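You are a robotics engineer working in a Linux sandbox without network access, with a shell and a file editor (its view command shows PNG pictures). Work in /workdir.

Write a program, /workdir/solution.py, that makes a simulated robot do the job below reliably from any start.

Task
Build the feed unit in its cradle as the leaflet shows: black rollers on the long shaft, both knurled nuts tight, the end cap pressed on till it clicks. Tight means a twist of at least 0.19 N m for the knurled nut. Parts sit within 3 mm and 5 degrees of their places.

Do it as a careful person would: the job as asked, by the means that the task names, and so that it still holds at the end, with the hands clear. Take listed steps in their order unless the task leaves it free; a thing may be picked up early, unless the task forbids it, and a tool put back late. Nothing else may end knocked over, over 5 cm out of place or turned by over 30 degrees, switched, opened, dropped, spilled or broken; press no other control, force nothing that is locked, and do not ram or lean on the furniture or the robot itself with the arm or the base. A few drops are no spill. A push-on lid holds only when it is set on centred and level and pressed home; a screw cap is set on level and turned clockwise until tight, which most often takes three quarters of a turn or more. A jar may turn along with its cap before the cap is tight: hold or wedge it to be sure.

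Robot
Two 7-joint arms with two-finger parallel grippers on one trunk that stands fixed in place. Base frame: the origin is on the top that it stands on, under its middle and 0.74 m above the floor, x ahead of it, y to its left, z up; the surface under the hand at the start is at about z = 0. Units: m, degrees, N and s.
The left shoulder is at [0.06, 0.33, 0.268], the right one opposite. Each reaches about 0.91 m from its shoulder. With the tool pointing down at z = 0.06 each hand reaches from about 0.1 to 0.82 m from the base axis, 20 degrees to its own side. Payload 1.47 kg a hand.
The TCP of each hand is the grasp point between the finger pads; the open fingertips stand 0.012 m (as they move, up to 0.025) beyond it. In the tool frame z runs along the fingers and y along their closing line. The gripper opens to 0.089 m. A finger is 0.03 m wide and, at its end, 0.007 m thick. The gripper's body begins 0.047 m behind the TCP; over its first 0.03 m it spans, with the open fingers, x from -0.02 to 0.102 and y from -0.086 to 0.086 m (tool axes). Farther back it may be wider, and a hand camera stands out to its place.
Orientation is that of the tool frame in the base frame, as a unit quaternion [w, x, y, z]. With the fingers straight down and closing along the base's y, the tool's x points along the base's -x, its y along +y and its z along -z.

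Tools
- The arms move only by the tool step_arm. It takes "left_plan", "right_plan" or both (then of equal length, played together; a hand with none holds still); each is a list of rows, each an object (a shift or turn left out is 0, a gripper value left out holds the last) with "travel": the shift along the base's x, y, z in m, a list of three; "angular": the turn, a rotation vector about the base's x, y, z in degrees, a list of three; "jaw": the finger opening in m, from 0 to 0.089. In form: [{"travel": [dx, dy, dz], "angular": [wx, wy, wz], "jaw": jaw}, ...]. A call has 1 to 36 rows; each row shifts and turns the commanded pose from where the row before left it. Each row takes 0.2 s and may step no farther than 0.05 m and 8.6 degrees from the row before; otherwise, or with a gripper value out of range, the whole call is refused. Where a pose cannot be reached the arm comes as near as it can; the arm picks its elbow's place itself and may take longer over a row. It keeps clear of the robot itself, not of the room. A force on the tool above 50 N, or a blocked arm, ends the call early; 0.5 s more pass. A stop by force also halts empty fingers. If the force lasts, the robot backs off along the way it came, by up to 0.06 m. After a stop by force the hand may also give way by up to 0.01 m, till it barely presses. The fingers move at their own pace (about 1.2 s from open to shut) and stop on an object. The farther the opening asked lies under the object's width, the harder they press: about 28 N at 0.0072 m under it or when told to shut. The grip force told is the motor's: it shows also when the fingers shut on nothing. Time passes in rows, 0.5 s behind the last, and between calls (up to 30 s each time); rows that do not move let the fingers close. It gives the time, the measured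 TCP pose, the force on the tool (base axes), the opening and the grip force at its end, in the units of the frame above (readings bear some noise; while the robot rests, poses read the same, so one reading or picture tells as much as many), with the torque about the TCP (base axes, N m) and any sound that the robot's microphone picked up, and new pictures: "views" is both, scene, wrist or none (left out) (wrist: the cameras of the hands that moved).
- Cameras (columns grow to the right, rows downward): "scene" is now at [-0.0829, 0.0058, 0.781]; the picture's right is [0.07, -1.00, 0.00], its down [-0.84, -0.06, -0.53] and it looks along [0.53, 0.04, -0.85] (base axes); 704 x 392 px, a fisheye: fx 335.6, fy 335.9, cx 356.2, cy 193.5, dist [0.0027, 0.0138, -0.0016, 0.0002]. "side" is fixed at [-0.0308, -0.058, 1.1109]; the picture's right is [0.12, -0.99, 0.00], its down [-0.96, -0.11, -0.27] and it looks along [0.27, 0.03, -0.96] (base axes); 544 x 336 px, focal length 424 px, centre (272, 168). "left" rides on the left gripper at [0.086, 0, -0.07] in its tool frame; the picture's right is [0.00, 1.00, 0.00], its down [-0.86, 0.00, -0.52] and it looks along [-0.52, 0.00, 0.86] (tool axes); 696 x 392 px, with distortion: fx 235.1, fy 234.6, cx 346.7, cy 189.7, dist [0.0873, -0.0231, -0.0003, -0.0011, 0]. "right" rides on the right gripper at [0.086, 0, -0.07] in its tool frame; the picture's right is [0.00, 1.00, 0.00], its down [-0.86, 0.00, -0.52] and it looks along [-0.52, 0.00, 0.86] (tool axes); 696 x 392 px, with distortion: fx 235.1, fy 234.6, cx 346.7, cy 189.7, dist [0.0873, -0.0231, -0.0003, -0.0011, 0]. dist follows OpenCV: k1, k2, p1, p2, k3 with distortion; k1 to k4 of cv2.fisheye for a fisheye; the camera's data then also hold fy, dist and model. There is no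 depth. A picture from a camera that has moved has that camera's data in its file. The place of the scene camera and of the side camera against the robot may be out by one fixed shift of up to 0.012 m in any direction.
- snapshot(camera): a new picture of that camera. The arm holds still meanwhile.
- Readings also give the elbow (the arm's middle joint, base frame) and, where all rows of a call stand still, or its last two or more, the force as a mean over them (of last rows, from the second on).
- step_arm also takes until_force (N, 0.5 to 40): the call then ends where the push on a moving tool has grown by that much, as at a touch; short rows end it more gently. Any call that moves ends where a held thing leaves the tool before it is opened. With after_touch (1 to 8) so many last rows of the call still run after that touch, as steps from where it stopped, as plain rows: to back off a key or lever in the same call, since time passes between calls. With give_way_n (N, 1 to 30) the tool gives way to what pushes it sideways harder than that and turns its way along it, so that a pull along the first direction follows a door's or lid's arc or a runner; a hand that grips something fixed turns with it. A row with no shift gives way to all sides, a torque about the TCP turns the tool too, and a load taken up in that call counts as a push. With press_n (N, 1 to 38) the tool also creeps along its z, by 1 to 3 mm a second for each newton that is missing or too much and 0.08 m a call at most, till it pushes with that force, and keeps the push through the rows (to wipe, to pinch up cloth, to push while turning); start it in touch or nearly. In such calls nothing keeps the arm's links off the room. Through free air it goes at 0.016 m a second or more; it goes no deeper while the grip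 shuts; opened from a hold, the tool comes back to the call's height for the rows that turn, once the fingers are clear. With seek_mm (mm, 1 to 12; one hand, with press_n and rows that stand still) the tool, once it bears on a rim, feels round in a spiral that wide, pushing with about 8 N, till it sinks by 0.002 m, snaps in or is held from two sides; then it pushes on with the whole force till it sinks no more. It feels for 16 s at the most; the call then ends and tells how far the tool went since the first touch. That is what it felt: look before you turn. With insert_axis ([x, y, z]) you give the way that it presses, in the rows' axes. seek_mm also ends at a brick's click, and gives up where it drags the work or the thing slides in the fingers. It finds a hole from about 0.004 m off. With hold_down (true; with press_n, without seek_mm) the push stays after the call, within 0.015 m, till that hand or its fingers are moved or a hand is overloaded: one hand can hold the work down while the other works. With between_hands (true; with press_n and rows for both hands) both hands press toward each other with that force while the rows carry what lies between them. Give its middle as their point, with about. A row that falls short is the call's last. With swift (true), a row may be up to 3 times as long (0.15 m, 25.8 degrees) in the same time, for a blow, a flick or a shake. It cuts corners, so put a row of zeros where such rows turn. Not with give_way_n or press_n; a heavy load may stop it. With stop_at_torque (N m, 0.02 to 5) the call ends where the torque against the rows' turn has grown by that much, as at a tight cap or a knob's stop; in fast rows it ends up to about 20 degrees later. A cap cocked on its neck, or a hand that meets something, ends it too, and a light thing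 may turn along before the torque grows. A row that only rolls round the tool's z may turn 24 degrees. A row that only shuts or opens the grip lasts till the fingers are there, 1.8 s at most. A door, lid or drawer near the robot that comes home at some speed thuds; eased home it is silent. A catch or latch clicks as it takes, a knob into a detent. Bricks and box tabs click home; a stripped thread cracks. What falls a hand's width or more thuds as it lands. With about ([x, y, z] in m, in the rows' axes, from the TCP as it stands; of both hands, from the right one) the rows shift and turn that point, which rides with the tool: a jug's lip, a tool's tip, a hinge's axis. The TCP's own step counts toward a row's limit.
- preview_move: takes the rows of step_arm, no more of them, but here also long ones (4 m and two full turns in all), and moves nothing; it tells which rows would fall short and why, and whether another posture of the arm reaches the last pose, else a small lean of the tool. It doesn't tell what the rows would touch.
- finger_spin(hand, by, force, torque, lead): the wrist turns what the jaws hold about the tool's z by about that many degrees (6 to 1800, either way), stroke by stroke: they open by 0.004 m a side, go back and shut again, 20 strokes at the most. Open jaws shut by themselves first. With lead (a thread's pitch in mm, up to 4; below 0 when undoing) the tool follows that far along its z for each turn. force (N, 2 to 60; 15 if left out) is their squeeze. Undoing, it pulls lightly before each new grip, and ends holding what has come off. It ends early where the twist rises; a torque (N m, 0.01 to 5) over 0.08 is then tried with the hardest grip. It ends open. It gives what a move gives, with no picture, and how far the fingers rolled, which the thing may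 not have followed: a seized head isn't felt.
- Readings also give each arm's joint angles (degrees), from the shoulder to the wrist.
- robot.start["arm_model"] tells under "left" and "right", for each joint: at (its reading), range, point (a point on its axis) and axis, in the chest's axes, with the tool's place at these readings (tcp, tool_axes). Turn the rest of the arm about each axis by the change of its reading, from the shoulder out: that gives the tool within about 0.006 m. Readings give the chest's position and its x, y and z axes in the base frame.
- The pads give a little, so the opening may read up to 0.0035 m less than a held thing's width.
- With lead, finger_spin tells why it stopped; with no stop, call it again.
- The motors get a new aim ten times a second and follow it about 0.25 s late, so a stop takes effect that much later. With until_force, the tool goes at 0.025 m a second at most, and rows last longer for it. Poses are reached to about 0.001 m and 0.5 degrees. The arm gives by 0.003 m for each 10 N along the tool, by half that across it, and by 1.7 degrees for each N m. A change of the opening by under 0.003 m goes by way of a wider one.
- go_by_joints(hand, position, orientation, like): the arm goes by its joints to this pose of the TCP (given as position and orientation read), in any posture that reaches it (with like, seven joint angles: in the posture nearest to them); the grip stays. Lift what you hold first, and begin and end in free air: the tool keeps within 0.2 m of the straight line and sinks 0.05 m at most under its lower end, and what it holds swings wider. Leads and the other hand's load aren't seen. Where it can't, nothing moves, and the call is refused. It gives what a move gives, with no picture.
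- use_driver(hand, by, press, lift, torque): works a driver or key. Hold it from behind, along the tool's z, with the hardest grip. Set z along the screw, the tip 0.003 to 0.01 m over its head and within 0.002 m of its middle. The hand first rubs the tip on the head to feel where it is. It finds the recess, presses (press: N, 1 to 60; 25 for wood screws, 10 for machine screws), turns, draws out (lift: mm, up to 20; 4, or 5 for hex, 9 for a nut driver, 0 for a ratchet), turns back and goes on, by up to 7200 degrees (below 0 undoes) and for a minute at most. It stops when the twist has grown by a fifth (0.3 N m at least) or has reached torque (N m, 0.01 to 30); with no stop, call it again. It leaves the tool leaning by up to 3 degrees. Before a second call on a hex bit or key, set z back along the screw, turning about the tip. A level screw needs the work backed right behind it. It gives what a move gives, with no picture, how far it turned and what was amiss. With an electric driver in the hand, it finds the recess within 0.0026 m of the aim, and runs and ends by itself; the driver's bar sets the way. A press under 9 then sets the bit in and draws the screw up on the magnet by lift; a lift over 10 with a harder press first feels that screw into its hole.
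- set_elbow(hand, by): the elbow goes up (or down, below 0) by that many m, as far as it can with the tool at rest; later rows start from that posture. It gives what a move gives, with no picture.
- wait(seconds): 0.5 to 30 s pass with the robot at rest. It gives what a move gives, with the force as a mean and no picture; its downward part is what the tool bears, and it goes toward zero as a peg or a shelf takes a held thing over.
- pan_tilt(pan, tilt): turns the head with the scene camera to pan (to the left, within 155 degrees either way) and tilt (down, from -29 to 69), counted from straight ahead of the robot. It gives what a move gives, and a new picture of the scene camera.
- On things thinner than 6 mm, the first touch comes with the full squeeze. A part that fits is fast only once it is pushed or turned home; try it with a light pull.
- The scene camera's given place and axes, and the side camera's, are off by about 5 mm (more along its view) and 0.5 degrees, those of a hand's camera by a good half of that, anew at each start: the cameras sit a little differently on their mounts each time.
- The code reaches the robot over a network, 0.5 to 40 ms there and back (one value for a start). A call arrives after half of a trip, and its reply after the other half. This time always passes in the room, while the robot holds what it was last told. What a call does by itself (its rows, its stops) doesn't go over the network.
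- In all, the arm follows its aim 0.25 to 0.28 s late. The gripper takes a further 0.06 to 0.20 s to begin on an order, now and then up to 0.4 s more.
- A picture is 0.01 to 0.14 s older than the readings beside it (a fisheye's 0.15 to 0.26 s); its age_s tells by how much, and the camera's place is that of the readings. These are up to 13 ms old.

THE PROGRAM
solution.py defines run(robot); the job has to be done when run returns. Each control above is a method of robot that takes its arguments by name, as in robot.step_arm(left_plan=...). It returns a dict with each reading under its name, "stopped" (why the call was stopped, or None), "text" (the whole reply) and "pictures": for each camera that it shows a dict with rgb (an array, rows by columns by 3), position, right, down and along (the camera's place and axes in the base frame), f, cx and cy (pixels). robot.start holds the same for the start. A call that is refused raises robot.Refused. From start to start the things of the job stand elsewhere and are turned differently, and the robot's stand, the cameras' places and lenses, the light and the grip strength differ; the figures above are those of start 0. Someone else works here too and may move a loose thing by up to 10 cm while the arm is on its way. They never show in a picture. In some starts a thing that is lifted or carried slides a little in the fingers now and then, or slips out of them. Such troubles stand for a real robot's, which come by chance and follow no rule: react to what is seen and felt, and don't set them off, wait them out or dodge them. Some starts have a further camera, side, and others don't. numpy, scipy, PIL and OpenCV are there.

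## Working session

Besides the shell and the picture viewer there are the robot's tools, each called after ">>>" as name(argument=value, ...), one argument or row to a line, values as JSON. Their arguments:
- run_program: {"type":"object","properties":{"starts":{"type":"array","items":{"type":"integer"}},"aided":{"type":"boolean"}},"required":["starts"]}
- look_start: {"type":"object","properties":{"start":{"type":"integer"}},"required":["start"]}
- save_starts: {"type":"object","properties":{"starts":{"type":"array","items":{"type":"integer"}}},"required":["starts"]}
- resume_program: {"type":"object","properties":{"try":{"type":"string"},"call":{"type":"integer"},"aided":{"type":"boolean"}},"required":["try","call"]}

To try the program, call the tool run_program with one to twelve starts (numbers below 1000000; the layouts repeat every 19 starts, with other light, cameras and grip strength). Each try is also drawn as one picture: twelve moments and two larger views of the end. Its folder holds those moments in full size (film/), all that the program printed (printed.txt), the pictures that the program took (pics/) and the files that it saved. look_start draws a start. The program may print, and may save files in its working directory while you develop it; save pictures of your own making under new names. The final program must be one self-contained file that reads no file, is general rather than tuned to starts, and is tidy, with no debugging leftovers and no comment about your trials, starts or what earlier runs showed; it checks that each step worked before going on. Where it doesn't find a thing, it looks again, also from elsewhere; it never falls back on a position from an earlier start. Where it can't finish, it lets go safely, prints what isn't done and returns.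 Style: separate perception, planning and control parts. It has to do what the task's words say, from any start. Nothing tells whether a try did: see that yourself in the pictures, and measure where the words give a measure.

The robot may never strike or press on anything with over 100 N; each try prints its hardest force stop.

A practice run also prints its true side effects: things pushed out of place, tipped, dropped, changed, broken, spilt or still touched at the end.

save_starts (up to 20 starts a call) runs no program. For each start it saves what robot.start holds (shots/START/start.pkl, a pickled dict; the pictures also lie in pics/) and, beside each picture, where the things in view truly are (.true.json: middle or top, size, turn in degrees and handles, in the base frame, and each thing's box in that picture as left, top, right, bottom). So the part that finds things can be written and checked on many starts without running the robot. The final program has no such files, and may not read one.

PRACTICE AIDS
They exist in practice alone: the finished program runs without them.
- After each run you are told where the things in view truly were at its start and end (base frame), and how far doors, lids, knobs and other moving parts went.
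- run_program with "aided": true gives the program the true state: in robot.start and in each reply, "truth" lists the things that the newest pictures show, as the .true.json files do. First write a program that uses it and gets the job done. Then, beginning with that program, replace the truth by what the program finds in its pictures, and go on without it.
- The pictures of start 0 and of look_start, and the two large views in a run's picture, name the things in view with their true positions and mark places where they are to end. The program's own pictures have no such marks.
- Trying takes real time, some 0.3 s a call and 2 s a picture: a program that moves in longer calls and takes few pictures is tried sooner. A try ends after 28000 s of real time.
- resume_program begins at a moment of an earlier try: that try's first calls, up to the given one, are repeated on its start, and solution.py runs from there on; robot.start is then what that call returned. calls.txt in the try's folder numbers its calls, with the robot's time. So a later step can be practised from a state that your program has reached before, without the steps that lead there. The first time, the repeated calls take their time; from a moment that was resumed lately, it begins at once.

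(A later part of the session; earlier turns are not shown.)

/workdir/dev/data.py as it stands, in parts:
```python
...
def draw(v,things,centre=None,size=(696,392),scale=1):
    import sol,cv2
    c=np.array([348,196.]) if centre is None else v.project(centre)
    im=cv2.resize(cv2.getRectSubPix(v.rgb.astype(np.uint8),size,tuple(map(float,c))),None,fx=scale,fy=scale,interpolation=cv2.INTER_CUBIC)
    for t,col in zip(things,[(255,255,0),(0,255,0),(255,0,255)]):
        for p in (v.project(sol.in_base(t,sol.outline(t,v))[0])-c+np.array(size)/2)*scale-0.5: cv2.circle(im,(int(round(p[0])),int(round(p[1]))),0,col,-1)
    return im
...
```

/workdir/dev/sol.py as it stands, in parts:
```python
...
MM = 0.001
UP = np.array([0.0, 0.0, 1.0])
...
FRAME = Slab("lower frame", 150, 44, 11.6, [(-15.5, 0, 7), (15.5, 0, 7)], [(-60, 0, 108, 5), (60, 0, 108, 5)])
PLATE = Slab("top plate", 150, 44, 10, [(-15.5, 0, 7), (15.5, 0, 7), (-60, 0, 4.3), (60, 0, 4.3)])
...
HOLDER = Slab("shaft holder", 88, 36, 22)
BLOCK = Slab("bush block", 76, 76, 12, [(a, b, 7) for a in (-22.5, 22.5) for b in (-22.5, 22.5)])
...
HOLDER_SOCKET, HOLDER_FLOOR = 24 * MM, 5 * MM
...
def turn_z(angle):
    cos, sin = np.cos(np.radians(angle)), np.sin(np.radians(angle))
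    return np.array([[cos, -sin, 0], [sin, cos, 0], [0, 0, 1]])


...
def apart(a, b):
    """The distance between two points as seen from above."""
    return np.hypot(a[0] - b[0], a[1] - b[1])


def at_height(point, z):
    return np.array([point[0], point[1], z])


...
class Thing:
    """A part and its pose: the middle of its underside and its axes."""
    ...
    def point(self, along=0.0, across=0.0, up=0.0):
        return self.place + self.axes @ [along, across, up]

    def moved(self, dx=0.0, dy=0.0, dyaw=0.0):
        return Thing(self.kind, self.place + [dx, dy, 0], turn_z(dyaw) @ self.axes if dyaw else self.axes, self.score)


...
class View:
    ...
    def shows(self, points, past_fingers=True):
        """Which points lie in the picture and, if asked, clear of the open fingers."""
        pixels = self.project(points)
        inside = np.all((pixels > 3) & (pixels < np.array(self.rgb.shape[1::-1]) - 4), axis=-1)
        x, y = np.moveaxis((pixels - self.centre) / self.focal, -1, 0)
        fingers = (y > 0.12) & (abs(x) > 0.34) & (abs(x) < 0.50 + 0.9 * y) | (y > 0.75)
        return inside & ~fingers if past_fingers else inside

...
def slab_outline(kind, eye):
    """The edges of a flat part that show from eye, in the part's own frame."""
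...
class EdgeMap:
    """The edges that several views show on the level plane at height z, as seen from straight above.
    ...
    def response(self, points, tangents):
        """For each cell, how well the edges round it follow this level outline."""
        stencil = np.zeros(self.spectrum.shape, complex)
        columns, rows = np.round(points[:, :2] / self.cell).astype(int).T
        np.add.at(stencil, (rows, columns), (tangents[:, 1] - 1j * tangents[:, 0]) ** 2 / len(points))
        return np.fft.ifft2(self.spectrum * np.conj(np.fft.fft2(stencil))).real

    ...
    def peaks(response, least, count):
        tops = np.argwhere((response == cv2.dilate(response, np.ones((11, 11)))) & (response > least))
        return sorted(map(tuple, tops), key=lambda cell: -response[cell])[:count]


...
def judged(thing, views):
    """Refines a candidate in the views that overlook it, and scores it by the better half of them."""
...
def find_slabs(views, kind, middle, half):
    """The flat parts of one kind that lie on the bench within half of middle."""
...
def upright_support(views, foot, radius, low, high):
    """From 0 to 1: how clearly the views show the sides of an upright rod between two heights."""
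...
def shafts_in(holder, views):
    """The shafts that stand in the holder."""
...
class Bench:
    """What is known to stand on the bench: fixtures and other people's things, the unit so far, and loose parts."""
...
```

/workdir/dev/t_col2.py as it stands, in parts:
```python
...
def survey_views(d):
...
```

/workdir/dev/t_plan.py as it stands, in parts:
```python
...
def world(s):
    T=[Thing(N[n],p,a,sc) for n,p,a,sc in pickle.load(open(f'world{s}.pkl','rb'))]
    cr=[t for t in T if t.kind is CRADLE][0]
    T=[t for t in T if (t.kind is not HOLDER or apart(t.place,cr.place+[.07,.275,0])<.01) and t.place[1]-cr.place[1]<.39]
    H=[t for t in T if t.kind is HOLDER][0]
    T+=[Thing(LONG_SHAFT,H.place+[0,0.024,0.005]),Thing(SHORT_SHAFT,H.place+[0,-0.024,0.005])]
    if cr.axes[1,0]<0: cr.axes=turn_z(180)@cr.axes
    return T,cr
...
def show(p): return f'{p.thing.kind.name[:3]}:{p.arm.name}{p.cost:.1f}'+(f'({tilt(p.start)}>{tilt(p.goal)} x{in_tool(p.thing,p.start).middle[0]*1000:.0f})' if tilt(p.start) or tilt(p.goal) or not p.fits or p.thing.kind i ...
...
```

```bash
cd /workdir; grep -E "^#" runs/021_start55/trace.txt | grep -E "TUMB|EXAM|TAKE" | cut -c1-230; sed -n '/^10[0-4] /p' runs/021_start55/trace.txt | cut -c1-160; for s in 39 42 47 41 51; do echo == $s; grep -E "^#" runs/021_start$s/trace.txt | grep -E "TUMB|EXAM|TROUBLE|aside" | sed 's/array//g'| cut -c1-200; done
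```

```text
# 96 TAKE 0 belt pulley right aside cost 1.0 [ 136.2 -116.5    0. ] lean 0 tilt 0 0 roll 150 151 t 157.8
# 144 EXAM belt pulley [178.7 -14.4   7. ] 0.57 -> [178.5 -14.3   7.6] lean 180 score 0.43 true None
# 144 TUMB long shaft [(array([ 619., -409.,    5.]), 0.11), (array([ 475., -101.,    8.]), 0.1), (array([ 344., -104.,   22.]), 0.1), (array([428., -98.,  11.]), 0.09)]
100 snapshot {'camera': 'right'}
101 180.6 step r 1 {'until_force': 6} [ 140.6 -112.2   26.5] [-0.3, -0.5, -0.5] 0.0437   
102 181.7 step r 1  [ 140.5 -112.2   26.5] [-0.1, 0.7, 0.2] 0.0355   
103 184.5 step r 11  [206.3  53.4  52.2] [0.1, 0.3, 0.2] 0.0 the held thing left the tool; the commanded pose is now the   
104 191.6 step r 33  [  91.  -679.1  348.3] [-0.3, -0.3, 0.5] 0.0888   
== 39
# 59 TAKE 0 white roller left aside cost 0.8 [ 273.5 -305.1    0. ] lean 0 tilt 8 8 roll 281 265 t 95.3
# 72 TAKE 0 knurled nut left aside cost 1.2 [101.  148.6   0. ] lean 0 tilt 15 15 roll 228 233 t 131.6
# 82 TAKE 0 flanged bush left aside cost 1.7 [64.4 87.3  0. ] lean 0 tilt 15 15 roll 278 285 t 151.4
# 93 TAKE 0 flanged bush left aside cost 1.3 [215.1 304.9   0. ] lean 0 tilt 15 15 roll 179 221 t 172.8
# 105 TAKE 0 spacer sleeve right aside cost 1.6 [ 183.1 -257.2    0. ] lean 0 tilt 24 24 roll 179 179 t 196.0
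# 118 TAKE 0 flanged bush right aside cost 1.2 [210.5 170.1   0. ] lean 0 tilt 8 8 roll 117 126 t 226.6
# 559 TROUBLE the knurled nut slipped out of the fingers
# 599 EXAM knurled nut [328.4  87.4   7. ] 0.36 -> [328.4  85.6   8.1] lean 24 score 0.26 true None
# 599 TAKE 17 knurled nut left aside cost 1.7 [328.9  82.8   3.3] lean 24 tilt 15 -10 roll 322 324 t 1210.9
# 620 TROUBLE it has slid in the fingers
# 634 EXAM knurled nut [181.9  72.8   7.2] 0.36 -> [181.8  72.6   7.1] lean 180 score 0.33 true None
# 634 TAKE 17 knurled nut right aside cost 16.7 [181.8  72.6  14. ] lean 180 tilt 15 -58 roll 117 118 t 1279.1
# 657 EXAM knurled nut [ 322.  -243.6   21.3] 0.44 -> [ 305.  -228.1    7.4] lean 2 score 0.40 true None
== 42
# 59 TAKE 0 white roller right aside cost 0.9 [ 181.4 -162.8    0. ] lean 0 tilt 8 8 roll 196 196 t 96.2
# 71 TAKE 0 belt pulley right aside cost 1.3 [  83.8 -125.3    0. ] lean 0 tilt 8 8 roll 167 167 t 140.3
# 81 TAKE 0 spacer sleeve right aside cost 1.3 [ 188.1 -212.9    0. ] lean 0 tilt 15 15 roll 157 158 t 162.3
# 94 TAKE 0 flanged bush left aside cost 1.2 [245.5 247.1   0. ] lean 0 tilt 8 8 roll 184 190 t 184.3
# 111 TAKE 0 flanged bush left aside cost 1.2 [151.  243.4   0. ] lean 0 tilt 24 24 roll 193 194 t 219.6
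# 198 TROUBLE the long shaft slipped out of the fingers
# 229 TUMB long shaft [(([535., 197.,   6.]), 0.34), (([534., 179.,   7.]), 0.24), (([291., -62.,  11.]), 0.16), (([294.,  16.,  17.]), 0.15)]
# 238 EXAM long shaft [535.3 197.    5.7] 0.34 -> [535.7 197.4   4.6] lean 91 score 0.32 true [-0.7  0.6  0.4 90. ]
# 238 TAKE 3 long shaft left aside cost 13.8 [539.4 260.6   5. ] lean 90 tilt -45 -58 roll 99 106 t 453.1
# 262 EXAM long shaft [482.7 253.9  17.4] 0.52 -> [482.6 253.7   5.4] lean 90 score 0.31 true [ 0.4  0.3 -0.4 90. ]
# 596 TROUBLE the knurled nut slipped out of the fingers
# 636 EXAM knurled nut [477.7  76.7   7. ] 0.57 -> [477.4  76.7   7.5] lean 3 score 0.38 true None
== 47
# 59 TAKE 0 white roller right aside cost 0.9 [ 257.8 -425.6    0. ] lean 0 tilt 8 8 roll 196 195 t 92.7
# 76 TAKE 0 black roller right aside cost 1.0 [ 184.9 -243.5    0. ] lean 0 tilt -20 -20 roll 325 321 t 140.5
# 92 TAKE 0 spacer sleeve right aside cost 1.5 [ 191.1 -393.9    0. ] lean 0 tilt 24 24 roll 226 239 t 169.0
# 485 TROUBLE the flanged bush slipped out of the fingers
# 534 EXAM flanged bush [ 259.1 -172.1    9. ] 0.30 -> [ 258.9 -172.4    9.5] lean 175 score 0.25 true [  0.1   0.4  -0.5 180. ]
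# 534 TAKE 14 flanged bush left aside cost 17.3 [ 258.9 -172.4   18. ] lean 180 tilt 0 -58 roll 69 118 t 879.3
# 558 EXAM flanged bush [223.2  54.4  12.3] 0.64 -> [214.2  41.6   9.3] lean 177 score 0.38 true [ -0.2   0.4  -0.3 180. ]
# 558 TAKE 14 flanged bush left aside cost 17.0 [214.2  41.6  18. ] lean 180 tilt 0 -58 roll 123 118 t 926.7
# 572 TROUBLE the flanged bush slipped out of the fingers
# 605 TUMB flanged bush [(([217.,  39.,   7.]), 0.32), (([372., 190.,  11.]), 0.21), (([224., 150.,  24.]), 0.21), (([442., 189.,   7.]), 0.19)]
# 614 EXAM flanged bush [216.7  38.8   6.7] 0.32 -> [217.1  39.5   9. ] lean 178 score 0.40 true [ -0.1  -0.5  -0.  180. ]
# 614 TAKE 14 flanged bush right aside cost 17.0 [217.1  39.5  18. ] lean 180 tilt 0 -58 roll 173 173 t 1061.8
# 642 EXAM flanged bush [220.8  54.3  13.6] 0.40 -> [215.   45.5   9.8] lean 70 score 0.38 true [ 0.  -0.5 -0.8 72. ]
# 642 TAKE 14 flanged bush right aside cost 1.3 [210.6  38.2   6.3] lean 70 tilt 8 -58 roll 172 211 t 1132.4
# 665 EXAM flanged bush [201.1  53.7   9.5] 0.42 -> [201.2  53.9   9. ] lean 1 score 0.49 true [-0.2 -0.9  0.   0. ]
== 41
# 47 TAKE 0 spacer sleeve right aside cost 1.3 [ 257.4 -248.9    0. ] lean 0 tilt 8 8 roll 157 156 t 89.0
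# 65 TAKE 0 black roller right aside cost 0.8 [ 162.7 -507.2    0. ] lean 0 tilt 8 8 roll 160 163 t 133.3
# 69 TROUBLE the black roller is no longer where it was
# 107 EXAM black roller [ 149.6 -431.5   10. ] 0.59 -> [ 149.  -431.8    9.5] lean 180 score 0.38 true [-0.  -0.2  0.5  0. ]
# 107 TAKE 0 knurled nut right aside cost 1.4 [ 187.  -223.7    0. ] lean 0 tilt 15 15 roll 180 178 t 216.3
# 124 TAKE 0 end cap right aside cost 0.9 [ 395.3 -297.1    0. ] lean 0 tilt 0 0 roll 174 178 t 243.0
# 136 TAKE 0 black roller right aside cost 1.1 [ 149.  -431.8    0. ] lean 0 tilt 24 24 roll 149 142 t 265.3
# 150 TAKE 0 lower frame right aside cost 3.6 [ 191.8 -342.     0. ] lean 0 tilt 32 32 roll 130 223 t 287.7
# 206 TROUBLE the flanged bush is no longer where it was
# 245 EXAM flanged bush [ 439.  -168.2    9. ] 0.57 -> [ 439.5 -165.6    9.2] lean 0 score 0.23 true [-0.5 -1.4 -0.2  0. ]
# 255 EXAM flanged bush [ 443.2 -327.5    9. ] 0.55 -> [ 445.5 -327.8   10.3] lean 1 score 0.31 true [-2.5 -0.2 -1.3  0. ]
# 265 EXAM flanged bush [ 445.3 -190.5    9. ] 0.51 -> [ 445.8 -188.1    9.9] lean 1 score 0.22 true [-0.8 -1.9 -0.9  0. ]
== 51
# 59 TAKE 0 spacer sleeve right aside cost 1.4 [ 125.5 -171.3    0. ] lean 0 tilt 15 15 roll 182 182 t 93.7
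# 75 TAKE 0 black roller right aside cost 0.9 [ 236.3 -262.     0. ] lean 0 tilt -10 -10 roll 28 38 t 141.7
# 88 TAKE 0 belt pulley right aside cost 1.1 [113.5 -15.9   0. ] lean 0 tilt 8 8 roll 90 86 t 164.6
# 101 TAKE 0 knurled nut left aside cost 1.4 [148.3 218.2   0. ] lean 0 tilt 24 24 roll 182 181 t 187.7
# 115 TAKE 0 spacer sleeve right aside cost 1.4 [ 178.3 -172.1    0. ] lean 0 tilt 8 8 roll 177 177 t 219.5
# 128 TAKE 0 flanged bush left aside cost 1.4 [ 74.3 157.2   0. ] lean 0 tilt 15 15 roll 195 135 t 249.7
# 133 TROUBLE the flanged bush is no longer where it was
# 175 EXAM flanged bush [  7.  198.6   9. ] 0.44 -> [  7.8 198.3  10.1] lean 2 score 0.50 true [ 0.2  0.7 -1.1  0. ]
# 175 TAKE 0 flanged bush left aside cost 1.2 [  7.8 198.3   0. ] lean 0 tilt 24 24 roll 172 192 t 348.8
```

```bash
cd /workdir/dev; sed -n '/^# 150 TAKE/,/^207 /p' ../runs/021_start41/trace.txt | grep -v snapshot | cut -c1-150; cat > /tmp/a.py <<'E'
import sys; sys.path.insert(0,'/workdir/dev')
from t_col2 import *
for d in sorted(os.listdir('../runs')):
    if d[:3] not in ('015','021'): continue
    V=survey_views(d); T,cr=world(int(d.split('start')[1])%19); h=[t for t in T if t.kind is HOLDER][0]
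    h=judged(h,V)
    if h.axes[1,0]<0: h=h.moved(dyaw=180)
    print(d,'%.2f'%h.score,np.array([upright_support(V,h.point(w*HOLDER_SOCKET,0,0.005),*a) for w in (1,-1) for a in ((.005,.025,.08),(.004,.108,.1265))]))
E
python /tmp/a.py
```

```text
# 150 TAKE 0 lower frame right aside cost 3.6 [ 191.8 -342.     0. ] lean 0 tilt 32 32 roll 130 223 t 287.7
151 292.8 step r 9  [ 206.4 -408.4  210.2] [0.6, -0.7, 0.0] 0.0886   
154 295.1 step r 4  [ 205.2 -404.6  150.2] [-0.1, -0.3, -0.6] 0.0519   
155 299.6 step r 3 {'until_force': 6} [ 207.6 -402.9   51.2] [0.2, -0.5, 0.0] 0.0519   
# 157 SEEN take lower frame [-0.  -1.2  0. ] 0.41 true [ 0.5 -2.7  0.   0. ]
158 301.4 step r 1  [ 206.6 -405.4   51.3] [-0.1, -1.0, -0.6] 0.0519   
159 302.8 step r 1 {'until_force': 6} [ 207.7 -407.6   28.1] [0.2, -0.5, 0.3] 0.0519   
160 303.5 step r 1  [ 207.1 -405.3   28.7] [-0.5, 0.1, -0.7] 0.0519   
161 304.2 step r 1  [ 207.  -405.    29.8] [0.0, 0.8, 0.5] 0.0519   
162 304.9 step r 1  [ 207.2 -406.5   31.3] [0.1, 0.4, 0.7] 0.0519   
163 305.6 step r 1  [ 207.2 -406.4   30. ] [-0.1, 0.4, -0.2] 0.0519   
164 307.3 step r 1  [ 207.  -406.4   30. ] [-0.1, -0.8, -0.2] 0.0439   
165 315.2 step r 36  [ 506.9 -140.9  127.1] [1.0, 0.4, -2.5] 0.0439   
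166 317.8 step r 10  [495.4  -0.2  68.3] [-0.8, -0.3, -1.7] 0.0439   
167 319.5 step r 1 {'until_force': 6} [492.7   3.9  39.4] [1.0, 0.2, 0.4] 0.0439   
168 320.3 step r 1  [494.5   1.8  39.1] [-0.4, -0.4, -0.5] 0.0439   
169 322.8 step r 10 {'until_force': 2.8} [492.    1.8  30.7] [0.5, 0.8, 0.1] 0.0439   
170 324.2 step r 1  [492.    1.8  30.7] [-0.3, 0.3, 0.3] 0.0518   
# 170 TAKE 0 lower frame right fit cost 0.8 [480.3 -64.6   0. ] lean 0 tilt 0 0 roll 227 267 t 324.2
171 327.7 step r 9  [483.  -56.7 211. ] [0.1, 0.4, -0.8] 0.0884   
174 330.0 step r 4  [478.8 -56.4 150.6] [-0.1, 1.0, 0.4] 0.0516   
175 334.7 step r 3 {'until_force': 6} [486.6 -56.3  46.7] [0.5, 1.2, 0.3] 0.0516   
# 177 SEEN take lower frame [-0.2 -0.7  0. ] 0.34 true [ 0.1 -0.1  0.   0. ]
178 336.5 step r 1  [483.2 -55.5  45.6] [-0.8, -0.5, -0.2] 0.0516   
179 337.8 step r 1 {'until_force': 6} [481.9 -54.8  24.6] [0.3, 0.4, 0.8] 0.0516   
180 338.5 step r 1  [481.8 -54.7  24.9] [0.0, 0.1, -0.3] 0.0516   
181 339.2 step r 1  [482.2 -56.   26. ] [0.5, -0.6, 0.7] 0.0516   
182 340.0 step r 1  [483.2 -54.7  24.4] [-0.4, 0.0, 0.6] 0.0516   
183 340.7 step r 1  [481.5 -55.2  24.5] [0.2, 0.2, 0.3] 0.0516   
184 341.4 step r 1  [482.8 -55.4  25.6] [-0.3, 0.5, 0.0] 0.0516   
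185 343.2 step r 1  [482.7 -55.3  25.7] [-0.4, 0.0, -0.7] 0.0441   
186 348.2 step r 22  [ 319.1 -317.    69.9] [0.1, 0.0, -3.3] 0.0441   
# 188 SEEN fit lower frame [0.1 0.3 0. ] 0.25 true [ 1.1  0.5 -0.2  0. ]
189 350.6 step r 1 {'until_force': 6} [ 322.7 -315.6   48.2] [0.1, 0.4, -4.7] 0.0441   
190 351.4 step r 1  [ 322.7 -315.7   46.1] [-0.5, -0.2, -3.4] 0.0441   
191 352.1 step r 1  [ 323.4 -315.9   45.2] [0.4, -1.0, -3.8] 0.0441   
192 352.8 step r 1  [ 321.8 -316.4   45. ] [0.8, 0.9, -2.8] 0.0441   
193 353.5 step r 1  [ 323.3 -315.6   46. ] [-1.1, -1.2, -3.5] 0.0441   
194 354.2 step r 1  [ 322.5 -317.    45.8] [0.2, 0.5, -3.6] 0.0441   
195 355.0 step r 1  [ 321.5 -315.8   45.6] [-0.2, 0.1, -4.1] 0.0441   
196 356.8 step r 13 {'until_force': 2.8} [ 322.5 -316.5   39.6] [0.0, 0.0, -2.8] 0.0441 the force on the tool changed by as much as was asked; the c  
# 196 DOWN [ 0.2 -0.3 13.9] True
197 359.1 step r 9 {'press_n': 2.8} [ 322.1 -317.2   33.4] [0.0, -0.4, -2.0] 0.0441   
# 197 STIR [-0.2 -1.   7.7]
198 360.1 step r 2 {'until_force': 2.8} [ 321.9 -317.1   33.4] [0.4, 0.6, -2.7] 0.0441 the force on the tool changed by as much as was asked; the c  
# 198 DOWN [-0.4 -0.9  7.7] True
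199 361.6 step r 1  [ 322.4 -317.    33.6] [-0.9, -0.1, 0.3] 0.0516   
200 364.9 step r 14  [ 322.1 -323.9  190.1] [0.6, 0.4, 0.2] 0.0887   
# 202 SEEN sees_in_unit lower frame [-0.1 -0.2  0. ] 0.73 true [-0.3 -0.5  0.   0. ]
# 202 TAKE 1 flanged bush right fit cost 0.5 [ 447.1 -231.4    0. ] lean 0 tilt 0 0 roll 256 255 t 365.9
203 369.4 step r 12  [ 448.7 -229.6  148.1] [-0.4, 0.2, -0.4] 0.0282   
204 373.6 step r 2 {'until_force': 6} [ 447.4 -232.2   55.9] [0.1, -0.1, -0.3] 0.0282   
# 206 SEEN take flanged bush [ 2.2 -1.2  0. ] 0.07 true [-2.1 41.4 -0.   0. ]
# 206 TROUBLE the flanged bush is no longer where it was
# 206 SEARCH ['flanged bush']
207 380.6 step r 27  [ 451.8 -625.9  249.9] [0.0, 0.0, -0.7] 0.0888   
015_start0 0.53 [0.4  0.48 0.41 0.11]
015_start1 0.45 [0.46 0.4  0.49 0.13]
015_start10 0.47 [0.42 0.45 0.41 0.08]
015_start11 0.57 [0.48 0.53 0.47 0.09]
015_start12 0.51 [0.41 0.58 0.46 0.14]
015_start15 0.42 [0.6  0.53 0.55 0.12]
015_start16 0.50 [0.52 0.52 0.61 0.1 ]
015_start3 0.47 [0.37 0.27 0.46 0.2 ]
015_start5 0.52 [0.41 0.3  0.5  0.18]
015_start6 0.48 [0.42 0.46 0.48 0.12]
015_start7 0.62 [0.5  0.6  0.56 0.13]Traceback (most recent call last):
  File "/tmp/a.py", line 6, in <module>
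    h=judged(h,V)
  File "/workdir/dev/sol.py", line 478, in judged
    views = [view for view in views if view.overlooks(thing.point(up=thing.kind.height))]
                              ^^^^^
TypeError: 'NoneType' object is not iterable
```

```bash
cd /workdir/dev; sed -i "s/not in ('015','021')/!='021'/" /tmp/a.py; cat >> /tmp/a.py <<'E'
    if d.endswith('55'):
        H=find_slabs(V,HOLDER,cr.place,Bench.SPREAD); print([(x.place*1000,x.yaw,x.score,[(s.kind.name,s.score) for s in shafts_in(x,V)]) for x in H])
        import data
        data.show([draw(v,[h],h.point(up=.05),(160,130),2) for v in V if v.shows(h.place)],4)
E
python /tmp/a.py; grep -n "SURVEY" ../runs/021_start55/trace.txt
```

```text
021_start38 0.55 [0.48 0.62 0.51 0.16]
021_start39 0.48 [0.48 0.47 0.5  0.19]
021_start40 0.50 [0.46 0.55 0.52 0.07]
021_start41 0.58 [0.44 0.45 0.52 0.18]
021_start42 0.41 [0.48 0.5  0.47 0.04]
021_start44 0.60 [0.54 0.62 0.54 0.22]
021_start46 0.47 [0.5  0.57 0.49 0.12]
021_start47 0.47 [0.42 0.46 0.54 0.1 ]
021_start51 0.55 [0.5  0.57 0.61 0.06]
021_start52 0.45 [0.46 0.47 0.49 0.07]
021_start55 0.42 [0.52 0.47 0.49 0.09]
[(array([  28.28, -424.09,    0.  ]), np.float64(0.39223587052442316), np.float64(0.4256473626744279), [])]
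021_start56 0.48 [0.5  0.58 0.53 0.09]
66:# 96 SURVEY [322.  -25.7   0. ] 90.05 20 [array([-3.5, -0.2, -0.6, -0.6, -2.1, -2.1]), array([-0.1,  0.8, -0.8,  9.1,  5.6,  2.6])]
```

```bash
cd /workdir/dev; cat > /tmp/a.py <<'E'
import sys; sys.path.insert(0,'/workdir/dev')
from t_col2 import *
for d in sorted(os.listdir('../runs')):
    if d[:3] not in ('015','021'): continue
    V=survey_views(d)
    if not V: continue
    T,cr=world(int(d.split('start')[1])%19); out=[]
    for kind in (HOLDER,BLOCK,PLATE):
        edges = EdgeMap(V, kind.height, 2.5 * MM, cr.place, np.add(Bench.SPREAD, kind.radius))
        points, tangents = slab_outline(kind, UP)
        turns = [turn_z(yaw) for yaw in np.arange(0, 180, 2.5)]
        responses = np.array([edges.response(points @ turn.T, tangents @ turn.T) for turn in turns]); R=responses.max(axis=0)
        pk=edges.peaks(R,0.1,40)
        for h in [t for t in T if t.kind is kind or kind is PLATE and t.kind is FRAME]:
            i=next((i for i,c in enumerate(pk) if apart(edges.points[c],h.place)<.005),None)
            out.append(f'{h.kind.name[:5]} '+('none' if i is None else '#%d %.2f j%.2f'%(i,R[pk[i]],judged(Thing(kind,at_height(edges.points[pk[i]],0),turns[responses.argmax(axis=0)[pk[i]]]),V).score)))
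    print(d,*out,sep=' | ')
E
OMP_NUM_THREADS=1 python /tmp/a.py
```

```text
015_start0 | shaft #0 0.68 j0.53 | bush  #0 0.73 j0.49 | top p #0 0.91 j0.76 | lower #1 0.71 j0.57
015_start1 | shaft #3 0.55 j0.45 | bush  #0 0.66 j0.45 | top p #0 0.90 j0.73 | lower #1 0.67 j0.54
015_start10 | shaft #1 0.60 j0.47 | bush  #0 0.73 j0.46 | top p #0 0.92 j0.75 | lower #1 0.72 j0.51
015_start11 | shaft #0 0.72 j0.57 | bush  #0 0.72 j0.48 | lower #1 0.70 j0.55 | top p #0 0.91 j0.81
015_start12 | shaft #0 0.66 j0.51 | bush  #0 0.67 j0.43 | top p #0 0.91 j0.77 | lower #1 0.70 j0.50
015_start15 | shaft #5 0.51 j0.40 | bush  #0 0.61 j0.39 | top p #0 0.87 j0.71 | lower #1 0.62 j0.44
015_start16 | shaft #1 0.62 j0.51 | bush  #0 0.63 j0.42 | top p #0 0.85 j0.70 | lower #1 0.67 j0.50
015_start3 | shaft #0 0.70 j0.47 | bush  #0 0.63 j0.44 | top p #0 0.85 j0.75 | lower #1 0.65 j0.54
015_start5 | shaft #0 0.73 j0.52 | bush  #0 0.66 j0.49 | top p #0 0.88 j0.80 | lower #1 0.68 j0.58
015_start6 | shaft #0 0.69 j0.48 | bush  #0 0.71 j0.44 | top p #0 0.89 j0.78 | lower #1 0.67 j0.51
015_start7 | shaft #0 0.74 j0.65 | bush  #0 0.74 j0.49 | top p #0 0.90 j0.78 | lower #1 0.74 j0.61
021_start38 | shaft #0 0.72 j0.55 | bush  #0 0.68 j0.47 | top p #0 0.90 j0.74 | lower #1 0.70 j0.58
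021_start39 | shaft #4 0.54 j0.48 | bush  #0 0.71 j0.48 | top p #0 0.88 j0.71 | lower #1 0.65 j0.47
021_start40 | shaft #0 0.71 j0.50 | bush  #0 0.66 j0.45 | top p #0 0.85 j0.70 | lower #1 0.69 j0.50
021_start41 | shaft #0 0.71 j0.58 | bush  #0 0.59 j0.46 | top p #0 0.94 j0.82 | lower #1 0.72 j0.58
021_start42 | shaft #1 0.58 j0.41 | bush  #0 0.67 j0.45 | top p #0 0.88 j0.75 | lower #1 0.67 j0.52
021_start44 | shaft #0 0.73 j0.60 | bush  #0 0.72 j0.50 | top p #0 0.89 j0.81 | lower #1 0.70 j0.51
021_start46 | shaft #2 0.56 j0.47 | bush  #0 0.70 j0.43 | top p #0 0.90 j0.70 | lower #1 0.65 j0.46
021_start47 | shaft #0 0.62 j0.47 | bush  #0 0.63 j0.42 | top p #0 0.91 j0.75 | lower #1 0.67 j0.51
021_start51 | shaft #0 0.67 j0.55 | bush  #0 0.66 j0.47 | top p #0 0.83 j0.72 | lower #1 0.61 j0.47
021_start52 | shaft #3 0.53 j0.44 | bush  #0 0.70 j0.44 | top p #0 0.87 j0.76 | lower #1 0.66 j0.51
021_start55 | shaft #6 0.48 j0.42 | bush  #0 0.67 j0.39 | top p #0 0.80 j0.58 | lower #1 0.61 j0.45
021_start56 | shaft #0 0.61 j0.51 | bush  #0 0.69 j0.42 | top p #0 0.88 j0.79 | lower #1 0.65 j0.54
```

View /workdir/pics/m.png

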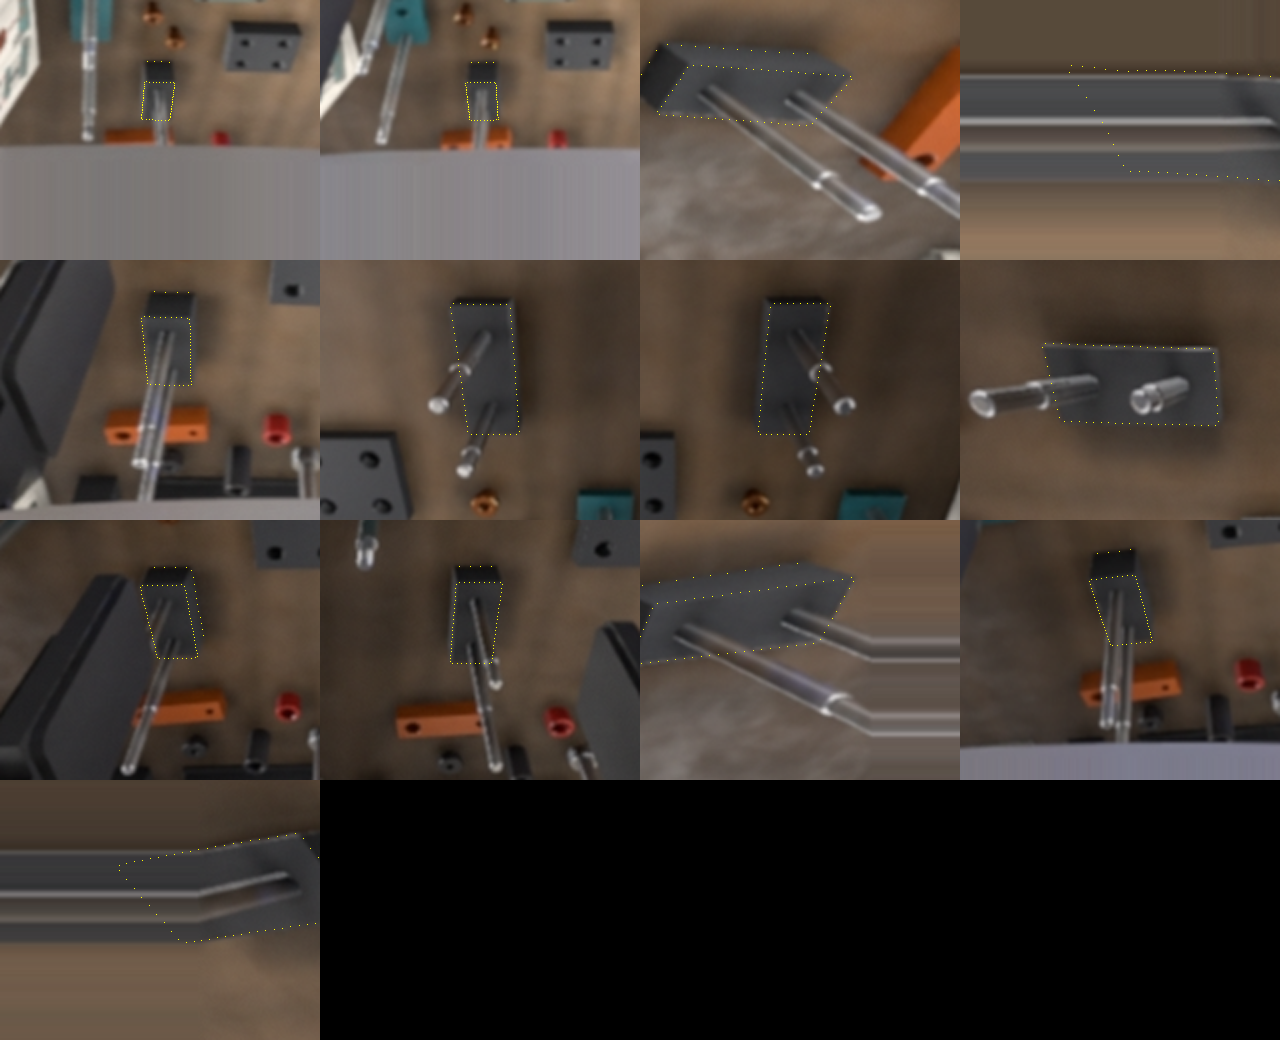

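```bash
cd /workdir/dev; cat t_stat.py | head -20; python t_stat.py 021 | cut -c1-330; cd ..; cat runs/021_start*/trace.txt | grep "SEEN sees_in_unit" | sed 's/\[[^]]*\]//g' | awk '{k=$5" "$6; a[k]=a[k]" "$7} END{for(k in a) print k,a[k]}' | while read a b r; do echo $a $b $(echo $r | tr ' ' '\n' | sort -n | head -8); done
```

```text
import sys,glob,re,collections
S=collections.defaultdict(list)
for f in sorted(sum([glob.glob(f'/workdir/runs/{r}_*/trace.txt') for r in sys.argv[1:]],[])):
    cur=None
    for l in open(f):
        m=re.match(r'# \d+ TAKE (\d+) (.*?) (left|right) (fit|aside)',l)
        if m:
            cur=[] if m[4]=='fit' else None
            if cur is not None: S[int(m[1]),m[2]].append(cur)
        m=re.match(r'# \d+ (DOWN|STIR|SEEK) .*?\[(.*?)\]',l)
        if m and cur is not None:
            v=list(map(float,m[2].split()))
            if m[1]=='DOWN': cur.append('%.0f'%v[2] if abs(v[0])<50 else 'T')
            else: cur.append('~' if m[1]=='STIR' else '@')
for k in sorted(S): print(k[0],k[1][:7],' '.join(''.join(c) for c in S[k] if c))
0 lower f 15~10~8 14~8 14~8 14~8 13~8 15~14~8 14~8 13~11~8 13~8
1 flanged 10 19~10 10 19~10 19~10 19~10 20~10 19~10 19~10
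2 flanged 19~10 10 18~10 19~10 10 19~10 20~10 20~20~10 10
3 long sh 10 10 10 10 32~29~26~22~18~16~11 10 10 10 10
4 short s 10 10 10 28~10 11 10 28~28~10 10 10
5 spacer  69 70 71 70 70 71 72 70 70
6 spacer  71 71 70 70 70 71 70 72~70 72
7 black r 70 71 70 69 71 68 71 71 69
8 white r 70 70 69 71 70 70 71 70 70
9 spacer  69 70 70 70 70 70 73~70 70 71
10 spacer  70 71 71 71 71 72 72 69 69
11 black r 72 72 72 72 72 72 71 72
12 white r 71 72 72 72 71 72 72 72
13 top pla 118~108~108~108~98~98~98~98T 106~96 116~109~105~102~95 105~105~95 105~95 114~105~105~105~105~100~95 105~105~95 116~106~105~95
14 flanged 95 95 95 104~95 95 136~95 104~95 95
15 flanged 95 104~95 95 104~95 112~95 104~95 104~95 104~95
16 knurled 113T 112T 112T 112T 114T 115~112T 115~112T 114T
17 knurled 112T 112T 113T 113T 113T 115~112T 112T 115~112T
18 belt pu 113 113 113 112 136~113 130~113 113 113
19 end cap 128127 128127 129128 129126 129126 129127 128127 129128
white roller 0.24 0.34 0.36 0.36 0.37 0.37 0.39 0.40
black roller 0.38 0.39 0.39 0.40 0.41 0.41 0.41 0.43
spacer sleeve 0.25 0.28 0.30 0.30 0.31 0.31 0.31 0.32
top plate 0.52 0.54 0.56 0.56 0.56 0.57 0.58 0.61
long shaft 0.39 0.42 0.42 0.46 0.47 0.48 0.49 0.50
short shaft 0.37 0.38 0.42 0.43 0.43 0.44 0.44 0.46
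belt pulley 0.38 0.46 0.49 0.53 0.54 0.55 0.55 0.57
flanged bush 0.15 0.19 0.21 0.46 0.47 0.48 0.48 0.51
lower frame 0.61 0.63 0.65 0.66 0.66 0.68 0.68 0.69
```

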